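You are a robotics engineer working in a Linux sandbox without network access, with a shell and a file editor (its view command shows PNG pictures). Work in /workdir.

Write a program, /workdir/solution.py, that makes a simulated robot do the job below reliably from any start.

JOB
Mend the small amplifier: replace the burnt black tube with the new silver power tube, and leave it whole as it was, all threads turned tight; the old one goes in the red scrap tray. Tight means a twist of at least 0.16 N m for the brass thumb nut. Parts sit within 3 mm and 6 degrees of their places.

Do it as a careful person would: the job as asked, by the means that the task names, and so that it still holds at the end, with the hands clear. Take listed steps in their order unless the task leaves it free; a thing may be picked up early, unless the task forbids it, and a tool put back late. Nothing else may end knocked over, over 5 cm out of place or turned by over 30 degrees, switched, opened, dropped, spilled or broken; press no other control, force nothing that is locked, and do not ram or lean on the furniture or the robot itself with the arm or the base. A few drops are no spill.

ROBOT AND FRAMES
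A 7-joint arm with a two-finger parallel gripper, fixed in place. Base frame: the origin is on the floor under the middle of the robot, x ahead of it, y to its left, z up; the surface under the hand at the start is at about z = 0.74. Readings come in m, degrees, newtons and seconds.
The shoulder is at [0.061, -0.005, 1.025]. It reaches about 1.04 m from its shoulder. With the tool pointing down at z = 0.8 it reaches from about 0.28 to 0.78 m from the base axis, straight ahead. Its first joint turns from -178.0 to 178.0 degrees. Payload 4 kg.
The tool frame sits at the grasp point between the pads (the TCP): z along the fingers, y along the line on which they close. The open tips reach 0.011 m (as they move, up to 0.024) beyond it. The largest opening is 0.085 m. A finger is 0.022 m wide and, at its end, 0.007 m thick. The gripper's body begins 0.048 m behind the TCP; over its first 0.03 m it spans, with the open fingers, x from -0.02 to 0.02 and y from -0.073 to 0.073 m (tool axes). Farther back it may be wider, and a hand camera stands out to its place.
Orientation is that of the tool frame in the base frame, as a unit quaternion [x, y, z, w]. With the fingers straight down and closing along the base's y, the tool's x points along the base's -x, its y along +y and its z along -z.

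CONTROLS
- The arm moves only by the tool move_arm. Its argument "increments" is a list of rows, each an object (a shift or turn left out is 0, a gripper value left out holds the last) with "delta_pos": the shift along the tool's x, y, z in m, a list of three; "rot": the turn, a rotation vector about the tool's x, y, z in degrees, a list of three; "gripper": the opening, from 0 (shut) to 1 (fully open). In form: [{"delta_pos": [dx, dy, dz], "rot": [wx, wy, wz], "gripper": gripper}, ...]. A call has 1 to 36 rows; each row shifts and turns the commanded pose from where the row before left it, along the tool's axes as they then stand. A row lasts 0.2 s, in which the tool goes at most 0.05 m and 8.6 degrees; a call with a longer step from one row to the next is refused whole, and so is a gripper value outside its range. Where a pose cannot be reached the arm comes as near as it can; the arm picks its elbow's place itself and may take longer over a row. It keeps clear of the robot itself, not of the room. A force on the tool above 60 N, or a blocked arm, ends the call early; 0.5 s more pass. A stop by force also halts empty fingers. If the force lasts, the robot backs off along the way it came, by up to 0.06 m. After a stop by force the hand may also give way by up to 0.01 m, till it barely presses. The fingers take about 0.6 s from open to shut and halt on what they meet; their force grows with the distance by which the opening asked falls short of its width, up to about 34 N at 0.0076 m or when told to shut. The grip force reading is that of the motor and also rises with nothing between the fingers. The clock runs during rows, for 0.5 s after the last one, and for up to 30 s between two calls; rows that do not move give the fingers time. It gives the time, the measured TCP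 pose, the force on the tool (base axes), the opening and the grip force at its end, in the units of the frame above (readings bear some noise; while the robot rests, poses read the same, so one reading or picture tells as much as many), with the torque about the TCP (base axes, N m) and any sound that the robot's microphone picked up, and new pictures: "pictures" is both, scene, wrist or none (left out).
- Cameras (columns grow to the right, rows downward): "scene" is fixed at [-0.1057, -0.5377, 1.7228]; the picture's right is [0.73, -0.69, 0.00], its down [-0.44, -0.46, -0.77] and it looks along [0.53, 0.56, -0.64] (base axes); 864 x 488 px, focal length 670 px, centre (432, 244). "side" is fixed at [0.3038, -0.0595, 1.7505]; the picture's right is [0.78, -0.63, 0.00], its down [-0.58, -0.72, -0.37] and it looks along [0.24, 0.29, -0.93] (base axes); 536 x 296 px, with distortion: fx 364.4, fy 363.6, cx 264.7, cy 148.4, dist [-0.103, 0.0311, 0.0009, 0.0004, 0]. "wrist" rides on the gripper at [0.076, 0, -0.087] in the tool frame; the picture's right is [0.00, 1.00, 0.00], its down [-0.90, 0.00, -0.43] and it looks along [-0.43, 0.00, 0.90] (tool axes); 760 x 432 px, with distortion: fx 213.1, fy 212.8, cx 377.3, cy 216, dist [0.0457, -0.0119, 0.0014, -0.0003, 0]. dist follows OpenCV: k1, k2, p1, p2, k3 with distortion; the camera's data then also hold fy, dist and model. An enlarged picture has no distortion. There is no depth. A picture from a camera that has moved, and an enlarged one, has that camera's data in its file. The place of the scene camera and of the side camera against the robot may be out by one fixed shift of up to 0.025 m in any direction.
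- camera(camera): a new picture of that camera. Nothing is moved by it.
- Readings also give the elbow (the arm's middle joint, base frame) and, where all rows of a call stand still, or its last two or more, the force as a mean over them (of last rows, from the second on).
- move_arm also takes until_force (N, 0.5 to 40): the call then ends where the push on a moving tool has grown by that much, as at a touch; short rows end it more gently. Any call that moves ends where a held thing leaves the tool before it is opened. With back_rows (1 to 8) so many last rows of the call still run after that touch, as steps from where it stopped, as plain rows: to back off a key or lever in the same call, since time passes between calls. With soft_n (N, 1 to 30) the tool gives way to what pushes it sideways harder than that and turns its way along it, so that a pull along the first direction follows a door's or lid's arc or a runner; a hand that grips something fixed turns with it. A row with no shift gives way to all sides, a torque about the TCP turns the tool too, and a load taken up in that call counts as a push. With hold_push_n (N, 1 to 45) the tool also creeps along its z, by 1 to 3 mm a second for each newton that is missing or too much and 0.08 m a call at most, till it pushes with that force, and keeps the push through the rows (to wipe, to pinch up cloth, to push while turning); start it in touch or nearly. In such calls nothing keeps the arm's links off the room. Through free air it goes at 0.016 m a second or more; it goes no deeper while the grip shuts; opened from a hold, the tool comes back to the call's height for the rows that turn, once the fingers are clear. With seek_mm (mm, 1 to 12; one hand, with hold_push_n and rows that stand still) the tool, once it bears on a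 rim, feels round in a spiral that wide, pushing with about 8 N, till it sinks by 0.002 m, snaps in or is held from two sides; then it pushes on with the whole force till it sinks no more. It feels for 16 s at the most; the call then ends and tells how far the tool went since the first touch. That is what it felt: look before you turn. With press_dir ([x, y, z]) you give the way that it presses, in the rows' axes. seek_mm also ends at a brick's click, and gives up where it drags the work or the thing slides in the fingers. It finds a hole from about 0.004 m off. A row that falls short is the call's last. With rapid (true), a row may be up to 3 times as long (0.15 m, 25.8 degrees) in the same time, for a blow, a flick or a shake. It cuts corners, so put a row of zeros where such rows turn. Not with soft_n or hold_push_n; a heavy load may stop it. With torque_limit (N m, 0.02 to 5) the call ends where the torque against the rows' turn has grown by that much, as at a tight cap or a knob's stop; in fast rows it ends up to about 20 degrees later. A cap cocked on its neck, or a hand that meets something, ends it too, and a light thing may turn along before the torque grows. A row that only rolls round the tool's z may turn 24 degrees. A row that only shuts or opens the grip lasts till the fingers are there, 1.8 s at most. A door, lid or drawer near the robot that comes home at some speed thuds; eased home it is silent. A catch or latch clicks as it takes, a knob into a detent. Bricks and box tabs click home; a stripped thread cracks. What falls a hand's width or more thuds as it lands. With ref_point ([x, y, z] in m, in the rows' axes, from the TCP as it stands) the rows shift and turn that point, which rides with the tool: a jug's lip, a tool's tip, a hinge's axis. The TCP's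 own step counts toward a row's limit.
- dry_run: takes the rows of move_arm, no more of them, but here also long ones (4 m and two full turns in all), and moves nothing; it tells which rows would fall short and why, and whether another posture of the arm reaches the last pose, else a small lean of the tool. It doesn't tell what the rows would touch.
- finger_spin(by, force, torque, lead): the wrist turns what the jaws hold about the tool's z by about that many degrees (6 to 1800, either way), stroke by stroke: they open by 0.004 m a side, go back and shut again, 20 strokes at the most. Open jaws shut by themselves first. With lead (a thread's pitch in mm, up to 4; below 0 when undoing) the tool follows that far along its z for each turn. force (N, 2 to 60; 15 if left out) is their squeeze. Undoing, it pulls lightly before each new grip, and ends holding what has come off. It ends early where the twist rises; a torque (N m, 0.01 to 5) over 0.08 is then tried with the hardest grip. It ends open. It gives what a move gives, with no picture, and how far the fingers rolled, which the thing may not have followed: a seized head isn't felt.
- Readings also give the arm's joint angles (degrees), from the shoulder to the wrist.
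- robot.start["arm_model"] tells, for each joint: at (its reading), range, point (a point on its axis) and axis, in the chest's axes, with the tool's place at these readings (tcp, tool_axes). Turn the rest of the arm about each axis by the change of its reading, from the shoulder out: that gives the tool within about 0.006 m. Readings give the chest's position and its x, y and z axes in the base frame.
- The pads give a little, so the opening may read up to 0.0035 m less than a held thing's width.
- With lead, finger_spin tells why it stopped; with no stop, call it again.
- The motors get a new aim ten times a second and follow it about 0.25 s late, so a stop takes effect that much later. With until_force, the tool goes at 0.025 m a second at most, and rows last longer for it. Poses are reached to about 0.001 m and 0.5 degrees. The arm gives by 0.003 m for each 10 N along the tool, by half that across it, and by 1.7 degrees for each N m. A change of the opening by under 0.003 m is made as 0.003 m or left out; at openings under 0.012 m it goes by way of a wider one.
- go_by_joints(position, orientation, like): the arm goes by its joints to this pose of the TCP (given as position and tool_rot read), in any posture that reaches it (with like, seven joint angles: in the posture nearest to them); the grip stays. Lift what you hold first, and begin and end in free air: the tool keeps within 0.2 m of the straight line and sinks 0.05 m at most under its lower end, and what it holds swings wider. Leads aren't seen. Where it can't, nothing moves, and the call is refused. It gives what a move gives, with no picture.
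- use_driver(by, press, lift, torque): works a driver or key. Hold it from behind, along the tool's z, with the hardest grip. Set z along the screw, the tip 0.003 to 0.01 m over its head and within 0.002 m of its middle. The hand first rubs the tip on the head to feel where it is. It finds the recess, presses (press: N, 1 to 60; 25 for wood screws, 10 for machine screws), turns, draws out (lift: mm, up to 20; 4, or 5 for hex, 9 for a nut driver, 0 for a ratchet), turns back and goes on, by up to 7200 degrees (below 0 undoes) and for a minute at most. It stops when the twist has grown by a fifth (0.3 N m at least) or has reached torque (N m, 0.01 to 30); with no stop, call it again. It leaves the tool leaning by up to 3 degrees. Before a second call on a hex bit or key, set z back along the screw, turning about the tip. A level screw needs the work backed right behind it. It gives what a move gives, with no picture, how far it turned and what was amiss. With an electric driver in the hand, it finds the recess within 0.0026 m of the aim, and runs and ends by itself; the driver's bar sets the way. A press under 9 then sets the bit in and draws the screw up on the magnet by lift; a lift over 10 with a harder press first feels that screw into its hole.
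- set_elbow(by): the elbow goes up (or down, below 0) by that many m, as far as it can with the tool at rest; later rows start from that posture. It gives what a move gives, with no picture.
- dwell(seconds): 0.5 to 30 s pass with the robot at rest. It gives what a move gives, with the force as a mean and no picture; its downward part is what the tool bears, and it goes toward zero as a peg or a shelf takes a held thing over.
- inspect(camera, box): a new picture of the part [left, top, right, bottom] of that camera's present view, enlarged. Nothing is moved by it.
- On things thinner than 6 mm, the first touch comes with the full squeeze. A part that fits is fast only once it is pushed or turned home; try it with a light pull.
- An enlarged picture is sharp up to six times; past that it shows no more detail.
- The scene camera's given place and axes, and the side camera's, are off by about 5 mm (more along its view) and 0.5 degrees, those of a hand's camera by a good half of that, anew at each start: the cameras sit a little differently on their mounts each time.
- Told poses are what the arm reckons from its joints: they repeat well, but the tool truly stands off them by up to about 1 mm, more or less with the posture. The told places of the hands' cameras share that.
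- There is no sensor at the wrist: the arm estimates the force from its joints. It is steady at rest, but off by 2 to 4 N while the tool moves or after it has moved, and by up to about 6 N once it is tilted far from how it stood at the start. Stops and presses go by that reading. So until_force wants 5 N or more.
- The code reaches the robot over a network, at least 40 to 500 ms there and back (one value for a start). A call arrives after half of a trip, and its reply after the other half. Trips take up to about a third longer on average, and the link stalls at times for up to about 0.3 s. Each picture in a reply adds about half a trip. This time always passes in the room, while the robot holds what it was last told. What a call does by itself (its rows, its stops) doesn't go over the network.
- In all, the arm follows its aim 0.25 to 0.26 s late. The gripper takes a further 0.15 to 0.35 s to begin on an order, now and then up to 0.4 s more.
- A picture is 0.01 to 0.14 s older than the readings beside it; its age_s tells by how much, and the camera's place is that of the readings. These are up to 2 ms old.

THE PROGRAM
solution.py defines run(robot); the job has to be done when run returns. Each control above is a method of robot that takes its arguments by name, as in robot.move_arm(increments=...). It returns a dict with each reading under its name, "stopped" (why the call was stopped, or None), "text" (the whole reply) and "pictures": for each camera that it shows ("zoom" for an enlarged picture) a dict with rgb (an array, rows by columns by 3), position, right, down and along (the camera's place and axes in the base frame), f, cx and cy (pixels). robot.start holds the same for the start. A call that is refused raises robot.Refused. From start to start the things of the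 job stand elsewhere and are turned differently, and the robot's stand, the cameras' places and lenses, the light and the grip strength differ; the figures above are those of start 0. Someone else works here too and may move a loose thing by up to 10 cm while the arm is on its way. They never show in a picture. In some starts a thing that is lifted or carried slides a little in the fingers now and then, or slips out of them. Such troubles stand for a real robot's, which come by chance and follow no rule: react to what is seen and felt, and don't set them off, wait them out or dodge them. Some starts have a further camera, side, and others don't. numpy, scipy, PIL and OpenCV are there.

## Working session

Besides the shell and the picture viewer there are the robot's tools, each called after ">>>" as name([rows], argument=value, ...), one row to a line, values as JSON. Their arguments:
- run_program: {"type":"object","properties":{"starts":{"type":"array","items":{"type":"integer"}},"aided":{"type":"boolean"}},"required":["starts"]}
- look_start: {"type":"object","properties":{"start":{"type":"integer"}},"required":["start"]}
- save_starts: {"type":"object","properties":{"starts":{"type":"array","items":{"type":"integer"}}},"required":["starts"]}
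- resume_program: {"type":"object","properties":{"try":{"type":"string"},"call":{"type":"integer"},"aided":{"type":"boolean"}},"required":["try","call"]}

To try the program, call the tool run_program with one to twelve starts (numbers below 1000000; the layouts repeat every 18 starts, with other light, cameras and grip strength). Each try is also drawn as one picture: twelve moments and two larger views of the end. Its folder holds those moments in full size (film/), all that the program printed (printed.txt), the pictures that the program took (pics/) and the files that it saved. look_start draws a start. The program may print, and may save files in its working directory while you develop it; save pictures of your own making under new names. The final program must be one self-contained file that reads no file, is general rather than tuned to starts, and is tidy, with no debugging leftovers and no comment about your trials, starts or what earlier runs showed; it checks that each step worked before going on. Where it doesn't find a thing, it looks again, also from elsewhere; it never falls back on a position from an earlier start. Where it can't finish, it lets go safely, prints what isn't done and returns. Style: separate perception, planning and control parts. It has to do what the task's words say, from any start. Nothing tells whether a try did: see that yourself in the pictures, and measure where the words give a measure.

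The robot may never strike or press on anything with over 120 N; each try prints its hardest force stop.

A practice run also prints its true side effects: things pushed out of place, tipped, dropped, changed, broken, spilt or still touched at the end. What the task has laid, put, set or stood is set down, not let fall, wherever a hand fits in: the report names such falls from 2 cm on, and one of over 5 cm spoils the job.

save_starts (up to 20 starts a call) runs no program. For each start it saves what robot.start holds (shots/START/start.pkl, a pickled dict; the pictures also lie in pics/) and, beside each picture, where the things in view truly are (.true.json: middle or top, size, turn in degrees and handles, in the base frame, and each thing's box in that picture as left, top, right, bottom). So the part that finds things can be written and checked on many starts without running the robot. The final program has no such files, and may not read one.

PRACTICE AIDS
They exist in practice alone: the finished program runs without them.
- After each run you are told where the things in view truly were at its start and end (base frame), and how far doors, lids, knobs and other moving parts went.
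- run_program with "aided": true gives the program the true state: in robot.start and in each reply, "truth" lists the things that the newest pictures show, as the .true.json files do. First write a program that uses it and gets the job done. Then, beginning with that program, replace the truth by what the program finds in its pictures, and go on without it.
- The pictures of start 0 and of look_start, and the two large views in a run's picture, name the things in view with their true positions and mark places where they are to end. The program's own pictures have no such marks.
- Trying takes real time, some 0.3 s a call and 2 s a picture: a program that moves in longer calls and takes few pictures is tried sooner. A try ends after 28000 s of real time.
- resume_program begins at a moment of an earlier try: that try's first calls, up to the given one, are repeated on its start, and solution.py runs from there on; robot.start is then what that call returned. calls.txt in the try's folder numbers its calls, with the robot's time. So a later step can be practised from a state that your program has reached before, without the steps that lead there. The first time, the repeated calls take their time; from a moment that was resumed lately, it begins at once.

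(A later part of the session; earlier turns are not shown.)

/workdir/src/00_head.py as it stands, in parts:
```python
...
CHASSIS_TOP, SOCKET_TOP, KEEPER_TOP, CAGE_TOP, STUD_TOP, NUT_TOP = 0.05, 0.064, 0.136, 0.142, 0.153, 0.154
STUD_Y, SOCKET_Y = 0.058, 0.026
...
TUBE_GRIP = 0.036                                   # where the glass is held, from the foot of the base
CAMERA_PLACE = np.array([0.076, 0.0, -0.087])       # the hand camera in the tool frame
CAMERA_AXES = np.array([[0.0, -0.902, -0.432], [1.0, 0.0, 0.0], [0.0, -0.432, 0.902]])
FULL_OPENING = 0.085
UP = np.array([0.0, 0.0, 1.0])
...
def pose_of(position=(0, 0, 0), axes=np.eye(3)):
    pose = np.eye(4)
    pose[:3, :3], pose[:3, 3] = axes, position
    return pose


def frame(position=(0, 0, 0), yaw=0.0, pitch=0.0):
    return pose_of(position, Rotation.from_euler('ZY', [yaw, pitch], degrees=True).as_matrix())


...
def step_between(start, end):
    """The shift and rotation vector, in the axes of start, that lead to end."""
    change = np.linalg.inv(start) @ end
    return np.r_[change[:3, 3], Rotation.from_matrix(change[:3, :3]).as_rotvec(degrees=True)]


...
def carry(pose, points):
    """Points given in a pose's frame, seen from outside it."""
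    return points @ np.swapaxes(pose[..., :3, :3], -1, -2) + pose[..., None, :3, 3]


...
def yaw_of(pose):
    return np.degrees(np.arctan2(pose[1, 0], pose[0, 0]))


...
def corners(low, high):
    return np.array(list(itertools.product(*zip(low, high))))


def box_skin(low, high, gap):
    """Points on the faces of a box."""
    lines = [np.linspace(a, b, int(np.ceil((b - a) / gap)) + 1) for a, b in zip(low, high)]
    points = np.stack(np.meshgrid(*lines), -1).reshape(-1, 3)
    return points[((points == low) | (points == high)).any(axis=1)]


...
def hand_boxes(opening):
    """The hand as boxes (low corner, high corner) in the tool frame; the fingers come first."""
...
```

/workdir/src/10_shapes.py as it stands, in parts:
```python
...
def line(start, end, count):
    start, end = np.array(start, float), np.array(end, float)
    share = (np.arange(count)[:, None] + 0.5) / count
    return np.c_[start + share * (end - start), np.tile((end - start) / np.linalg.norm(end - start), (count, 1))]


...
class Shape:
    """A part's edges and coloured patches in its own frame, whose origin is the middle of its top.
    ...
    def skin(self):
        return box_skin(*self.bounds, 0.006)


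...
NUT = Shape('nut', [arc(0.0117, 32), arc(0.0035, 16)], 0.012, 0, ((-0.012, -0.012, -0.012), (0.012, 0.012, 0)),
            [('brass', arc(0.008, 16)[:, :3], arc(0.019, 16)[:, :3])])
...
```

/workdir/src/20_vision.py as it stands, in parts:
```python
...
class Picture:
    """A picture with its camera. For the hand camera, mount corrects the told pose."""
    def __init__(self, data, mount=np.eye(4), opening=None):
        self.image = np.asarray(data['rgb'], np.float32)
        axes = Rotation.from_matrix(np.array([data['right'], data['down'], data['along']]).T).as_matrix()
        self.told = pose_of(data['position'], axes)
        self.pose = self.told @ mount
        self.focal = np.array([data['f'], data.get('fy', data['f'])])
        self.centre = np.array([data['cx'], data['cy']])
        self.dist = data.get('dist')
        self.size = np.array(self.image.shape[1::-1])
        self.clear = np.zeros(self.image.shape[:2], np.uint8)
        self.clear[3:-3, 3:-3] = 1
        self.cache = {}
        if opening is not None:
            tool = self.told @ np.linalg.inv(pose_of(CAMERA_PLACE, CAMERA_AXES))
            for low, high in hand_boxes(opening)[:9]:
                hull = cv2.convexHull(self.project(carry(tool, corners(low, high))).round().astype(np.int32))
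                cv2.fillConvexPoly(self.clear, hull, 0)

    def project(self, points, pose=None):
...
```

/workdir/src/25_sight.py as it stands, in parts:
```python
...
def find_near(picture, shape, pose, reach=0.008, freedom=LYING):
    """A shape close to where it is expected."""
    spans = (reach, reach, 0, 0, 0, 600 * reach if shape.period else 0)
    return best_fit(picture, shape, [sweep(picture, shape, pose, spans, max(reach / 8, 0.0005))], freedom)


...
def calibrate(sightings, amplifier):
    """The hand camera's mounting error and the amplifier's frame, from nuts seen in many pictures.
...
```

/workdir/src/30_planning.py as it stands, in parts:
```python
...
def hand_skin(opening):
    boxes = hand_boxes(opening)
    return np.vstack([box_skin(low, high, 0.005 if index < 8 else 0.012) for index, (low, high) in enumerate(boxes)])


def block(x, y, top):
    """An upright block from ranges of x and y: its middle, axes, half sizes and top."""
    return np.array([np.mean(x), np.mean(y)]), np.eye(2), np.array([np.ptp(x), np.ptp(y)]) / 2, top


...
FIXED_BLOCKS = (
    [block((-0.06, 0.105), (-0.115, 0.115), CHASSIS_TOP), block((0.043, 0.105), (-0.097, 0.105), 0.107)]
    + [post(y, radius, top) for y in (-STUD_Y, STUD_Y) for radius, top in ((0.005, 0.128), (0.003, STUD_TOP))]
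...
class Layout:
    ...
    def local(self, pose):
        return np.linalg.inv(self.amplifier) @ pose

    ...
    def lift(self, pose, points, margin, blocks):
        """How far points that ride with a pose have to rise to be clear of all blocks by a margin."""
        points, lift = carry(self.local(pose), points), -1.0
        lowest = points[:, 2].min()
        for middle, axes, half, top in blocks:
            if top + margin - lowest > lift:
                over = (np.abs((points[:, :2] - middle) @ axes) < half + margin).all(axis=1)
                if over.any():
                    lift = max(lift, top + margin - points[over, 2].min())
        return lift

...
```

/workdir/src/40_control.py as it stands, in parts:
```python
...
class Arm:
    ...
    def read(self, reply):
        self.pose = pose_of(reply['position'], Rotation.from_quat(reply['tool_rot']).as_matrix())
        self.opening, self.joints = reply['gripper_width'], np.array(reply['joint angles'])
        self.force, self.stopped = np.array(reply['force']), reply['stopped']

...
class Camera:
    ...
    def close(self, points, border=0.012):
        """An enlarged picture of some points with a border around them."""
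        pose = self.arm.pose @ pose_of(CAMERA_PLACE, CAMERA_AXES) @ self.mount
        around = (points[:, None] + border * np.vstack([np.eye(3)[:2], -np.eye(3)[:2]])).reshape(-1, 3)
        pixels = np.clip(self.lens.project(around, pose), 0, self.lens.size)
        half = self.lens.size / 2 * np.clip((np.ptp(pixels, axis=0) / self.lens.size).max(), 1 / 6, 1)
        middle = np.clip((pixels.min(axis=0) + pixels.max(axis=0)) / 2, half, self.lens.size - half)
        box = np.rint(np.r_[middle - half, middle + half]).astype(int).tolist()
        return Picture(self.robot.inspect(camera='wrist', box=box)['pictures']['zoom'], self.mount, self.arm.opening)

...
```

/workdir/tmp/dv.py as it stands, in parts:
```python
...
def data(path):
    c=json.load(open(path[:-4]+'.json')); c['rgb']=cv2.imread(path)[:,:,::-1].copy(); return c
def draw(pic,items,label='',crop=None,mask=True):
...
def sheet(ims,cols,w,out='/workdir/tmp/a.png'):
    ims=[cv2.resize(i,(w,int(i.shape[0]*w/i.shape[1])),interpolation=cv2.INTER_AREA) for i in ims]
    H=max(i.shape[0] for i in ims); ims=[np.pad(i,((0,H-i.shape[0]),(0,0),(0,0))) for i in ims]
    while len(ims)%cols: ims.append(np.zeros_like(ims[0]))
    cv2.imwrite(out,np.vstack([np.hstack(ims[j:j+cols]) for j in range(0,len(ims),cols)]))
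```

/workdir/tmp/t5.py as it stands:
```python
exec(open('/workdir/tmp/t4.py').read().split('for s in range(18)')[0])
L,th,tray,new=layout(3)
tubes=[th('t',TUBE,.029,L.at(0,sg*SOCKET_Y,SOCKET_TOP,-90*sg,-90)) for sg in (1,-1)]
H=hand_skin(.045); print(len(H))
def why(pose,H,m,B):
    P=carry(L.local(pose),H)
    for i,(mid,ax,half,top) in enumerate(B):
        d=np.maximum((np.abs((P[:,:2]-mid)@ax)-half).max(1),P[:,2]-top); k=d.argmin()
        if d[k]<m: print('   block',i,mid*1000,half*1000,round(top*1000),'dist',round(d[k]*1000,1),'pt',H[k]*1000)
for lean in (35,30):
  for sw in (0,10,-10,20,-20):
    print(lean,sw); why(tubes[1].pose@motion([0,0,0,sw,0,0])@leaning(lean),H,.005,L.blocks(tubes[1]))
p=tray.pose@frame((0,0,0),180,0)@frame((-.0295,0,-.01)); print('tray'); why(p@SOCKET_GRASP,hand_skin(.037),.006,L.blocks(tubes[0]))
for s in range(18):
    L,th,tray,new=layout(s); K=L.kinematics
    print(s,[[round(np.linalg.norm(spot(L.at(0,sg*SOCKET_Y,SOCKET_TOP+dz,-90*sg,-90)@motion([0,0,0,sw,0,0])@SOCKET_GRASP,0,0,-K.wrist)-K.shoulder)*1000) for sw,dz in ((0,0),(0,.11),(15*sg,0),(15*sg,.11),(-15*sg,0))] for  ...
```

```bash
cd /workdir; python3 - <<'E'
s=open('src/00_head.py').read()
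s=s[:s.index('def box_skin')]+'''def prism(x_range, polygon, gap=None):
    """Points on a prism along x over a polygon in y and z: its corners, or all over it, gap apart."""
    polygon = np.array(polygon, float)
    if gap is None:
        return np.array([(x, *corner) for x in x_range for corner in polygon])
    rim = np.vstack([np.linspace(a, b, int(np.linalg.norm(b - a) / gap) + 1, endpoint=False)
                     for a, b in zip(polygon, np.roll(polygon, -1, axis=0))])
    middle = polygon.mean(axis=0)
    shares = np.arange(0, 1, 2 * gap / np.ptp(polygon, axis=0).min())[1:]
    ends = [(x, *point) for x in x_range for share in shares for point in middle + share * (rim[::2] - middle)]
    return np.array([(x, *point) for x in np.linspace(*x_range, int(np.ptp(x_range) / gap) + 2) for point in rim] + ends)


def oblong(y_range, z_range):
    return [(y_range[0], z_range[0]), (y_range[1], z_range[0]), (y_range[1], z_range[1]), (y_range[0], z_range[1])]


def hand_parts(opening):
    """The hand as prisms in the tool frame: those that its camera sees, and those farther back."""
    swing = 0.0376 - (FULL_OPENING - opening) / 2
    y, z = opening / 2, np.sqrt(0.0571 ** 2 - swing ** 2) - 0.032     # the inner corner of a finger tip
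    finger = [(0.011, oblong((y, y + 0.0075), (z - 0.0375, z))),
              (0.008, [(y + 0.0075, z - 0.008), (y + 0.014, z - 0.012), (y + 0.016, z - 0.03), (y + 0.0075, z - 0.03)]),
              (0.0135, [(y + 0.002, z - 0.03), (y + 0.016, z - 0.03), (y + 0.032, z - 0.047), (y + 0.03, z - 0.057), (y + 0.002, z - 0.05)]),
              (0.0195, [(y + 0.002, z - 0.04), (y + 0.013, z - 0.04), (0.022, -0.08), (0.007, -0.075)]),
              (0.0135, [(y + 0.02, z - 0.05), (y + 0.032, z - 0.047), (0.069, -0.065 - swing / 2), (0.045, -0.09), (0.03, -0.085)])]
    front = [((-half, half), np.array(polygon) * (side, 1)) for half, polygon in finger for side in (-1, 1)]
    front.append(((-0.03, 0.03), oblong((-0.038, 0.038), (-0.1, -0.062))))
    back = [((-0.042, 0.042), oblong((-0.042, 0.042), (-0.2, -0.09))), ((-0.045, 0.045), oblong((-0.06, 0.06), (-0.36, -0.2))),
            ((0.06, 0.1), oblong((-0.016, 0.016), (-0.135, -0.08))), ((0.035, 0.085), oblong((-0.046, 0.046), (-0.175, -0.135))),
            ((-0.055, -0.035), oblong((-0.018, 0.018), (-0.125, -0.085)))]
    return front, back

'''
open('src/00_head.py','w').write(s)
s=open('src/10_shapes.py').read()
s=s.replace("        return box_skin(*self.bounds, 0.006)","        x, y, z = zip(*self.bounds)\n        return prism(x, oblong(y, z), 0.007)")
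open('src/10_shapes.py','w').write(s)
s=open('src/20_vision.py').read()
s=s.replace('''            for low, high in hand_boxes(opening)[:9]:
                hull = cv2.convexHull(self.project(carry(tool, corners(low, high))).round().astype(np.int32))''','''            for part in hand_parts(opening)[0]:
                hull = cv2.convexHull(self.project(carry(tool, prism(*part))).round().astype(np.int32))''')
s=s.replace("tool = self.told @ np.linalg.inv(pose_of(CAMERA_PLACE, CAMERA_AXES))","tool = self.told @ np.linalg.inv(CAMERA)")
open('src/20_vision.py','w').write(s)
s=open('src/30_planning.py').read()
s=s.replace('''    boxes = hand_boxes(opening)
    return np.vstack([box_skin(low, high, 0.005 if index < 8 else 0.012) for index, (low, high) in enumerate(boxes)])''','''    front, back = hand_parts(opening)
    return np.vstack([prism(*part, 0.007) for part in front] + [prism(*part, 0.02) for part in back])''')
s=s.replace('''            if top + margin - lowest > lift:
                over = (np.abs((points[:, :2] - middle) @ axes) < half + margin).all(axis=1)
                if over.any():
                    lift = max(lift, top + margin - points[over, 2].min())''','''            low = points[:np.searchsorted(points[:, 2], top + margin - lift)]
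            over = (np.abs((low[:, :2] - middle) @ axes) < half + margin).all(axis=1)
            if over.any():
                lift = top + margin - low[over.argmax(), 2]''')
s=s.replace('''        points, lift = carry(self.local(pose), points), -1.0
        lowest = points[:, 2].min()
''','''        points = carry(self.local(pose), points)
        points, lift = points[points[:, 2].argsort()], 0.0
''')
s=s.replace('''"""How far points that ride with a pose have to rise to be clear of all blocks by a margin."""''','''"""How far points that ride with a pose have to rise to be clear of all blocks by a margin (0 if they are)."""''')
s=s.replace("block((0.043, 0.105), (-0.097, 0.105), 0.107)]","block((0.057, 0.1), (-0.096, 0.104), 0.107),\n     block((0.045, 0.06), (0.032, 0.099), 0.1), block((0.045, 0.06), (-0.091, -0.04), 0.092)]")
open('src/30_planning.py','w').write(s)
s=open('src/00_head.py').read()
s=s.replace('''CAMERA_PLACE = np.array([0.076, 0.0, -0.087])       # the hand camera in the tool frame
CAMERA_AXES = np.array([[0.0, -0.902, -0.432], [1.0, 0.0, 0.0], [0.0, -0.432, 0.902]])
''','''CAMERA = np.array([[0.0, -0.902, -0.432, 0.076],    # the hand camera in the tool frame
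                   [1.0, 0.0, 0.0, 0.0],
                   [0.0, -0.432, 0.902, -0.087],
                   [0.0, 0.0, 0.0, 1.0]])
''')
open('src/00_head.py','w').write(s)
s=open('src/40_control.py').read()
s=s.replace("pose_of(CAMERA_PLACE, CAMERA_AXES)","CAMERA")
open('src/40_control.py','w').write(s)
E
cat > tmp/t6.py <<'E'
exec(open('/workdir/tmp/dv.py').read())
# quick mount calibration of start 0 from the nut pictures of run 003/004
A=frame([.583,.225,.747],0); S=[]
for f in ['003_start0/pics/013_zoom','003_start0/pics/015_wrist','003_start0/pics/021_wrist','004_start0/pics/003_wrist']:
    p=Picture(data('runs/'+f+'.png'))
    for y in (-STUD_Y,STUD_Y):
        q,sc=find_near(p,NUT,A@frame((0,y,NUT_TOP)),freedom=LOOSE[:3]+(0,0,0)); S.append((p,(0,y,NUT_TOP),p.project(q[:3,3])))
M,A,r=calibrate(S,A); print(step_between(np.eye(4),M)*[1e3,1e3,1e3,1,1,1],A[:3,3]*1000,yaw_of(A),r*1000); pickle.dump((M,A),open('tmp/m0.pkl','wb'))
def wire(x,y,z0,z1):
    c=corners((x[0],y[0],z0),(x[1],y[1],z1)); return np.vstack([line(a,b,14) for i,a in enumerate(c) for b in c[:i] if (a!=b).sum()==1 and max(a[2],b[2])==z1])
sh=Shape('w',[wire((.057,.1),(-.096,-.035),.05,.099),wire((.057,.1),(.027,.104),.05,.107),wire((-.045,.105),(-.115,.115),0,.05)],0,0,None)
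sh2=Shape('w',[wire((.045,.06),(.032,.099),.05,.1),wire((.045,.06),(-.091,-.04),.05,.092)],0,0,None)
ims=[draw(Picture(data('runs/'+f+'.png'),M,w),[(sh,A),(sh2,A)]) for f,w in [('005_start0/pics/126_wrist',.029),('005_start0/pics/115_zoom',.05),('006_start0/pics/158_zoom',.045),('005_start0/pics/147_wrist',.029)]]
sheet(ims,2,900)
E
python3 tmp/t6.py; python3 tmp/t5.py | head -40
```

```text
[-1.64  0.63  4.92 -0.29  0.17 -0.03] [584.2  224.73 747.45] 0.21851272870318017 0.19801683976623505
2190
35 0
35 10
   block 1 [78.5  4. ] [ 21.5 100. ] 107 dist 2.8 pt [ 13.5  -50.5  -20.43]
35 -10
35 20
   block 1 [78.5  4. ] [ 21.5 100. ] 107 dist 1.6 pt [ 13.5  -46.5  -16.18]
   block 4 [  0. -58.] [5. 5.] 128 dist 3.9 pt [ -6.5   20.61 -30.42]
   block 5 [  0. -58.] [3. 3.] 153 dist 3.6 pt [-19.5   18.67 -36.79]
35 -20
   block 4 [  0. -58.] [5. 5.] 128 dist 3.9 pt [ -6.5  -20.61 -30.42]
   block 5 [  0. -58.] [3. 3.] 153 dist 3.6 pt [-19.5  -18.67 -36.79]
30 0
   block 1 [78.5  4. ] [ 21.5 100. ] 107 dist 2.5 pt [ 13.5  -54.5  -24.68]
30 10
   block 1 [78.5  4. ] [ 21.5 100. ] 107 dist 0.6 pt [ 13.5  -50.5  -20.43]
30 -10
30 20
   block 1 [78.5  4. ] [ 21.5 100. ] 107 dist -0.5 pt [ 13.5  -50.5  -20.43]
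   block 4 [  0. -58.] [5. 5.] 128 dist 4.3 pt [  0.    22.56 -24.05]
   block 5 [  0. -58.] [3. 3.] 153 dist 4.8 pt [-13.    20.61 -30.42]
30 -20
   block 4 [  0. -58.] [5. 5.] 128 dist 4.3 pt [  0.   -22.56 -24.05]
   block 5 [  0. -58.] [3. 3.] 153 dist 4.8 pt [-13.   -20.61 -30.42]
tray
   block 1 [78.5  4. ] [ 21.5 100. ] 107 dist -4.5 pt [ -55.  -18. -105.]
   block 3 [ 52.5 -65.5] [ 7.5 25.5] 92 dist 2.9 pt [ -55.   18. -105.]
   block 22 [  96.1  -210.01] [55.   1.5] 30 dist 0.7 pt [ -8.   -33.83  -0.54]
   block 24 [  24.1  -210.01] [55.   1.5] 30 dist 0.7 pt [-8.   33.83 -0.54]
0 [[740, 748, 685, 694, 786], [528, 539, 457, 470, 597]] 735 310
1 [[676, 685, 607, 616, 741], [745, 753, 681, 689, 803]] 735 310
2 [[658, 667, 593, 603, 716], [635, 644, 568, 578, 696]] 735 310
3 [[602, 612, 535, 547, 663], [634, 643, 570, 580, 691]] 735 310
4 [[721, 730, 655, 664, 781], [694, 702, 625, 635, 756]] 735 310
5 [[558, 569, 493, 505, 618], [592, 602, 529, 541, 647]] 735 310
6 [[504, 516, 435, 448, 568], [635, 645, 578, 588, 684]] 735 310
7 [[551, 562, 481, 494, 616], [673, 682, 614, 623, 724]] 735 310
8 [[551, 562, 481, 494, 616], [673, 682, 614, 623, 724]] 735 310
9 [[684, 693, 621, 630, 740], [615, 625, 546, 557, 679]] 735 310
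10 [[635, 644, 568, 578, 696], [658, 667, 593, 603, 716]] 735 310
```

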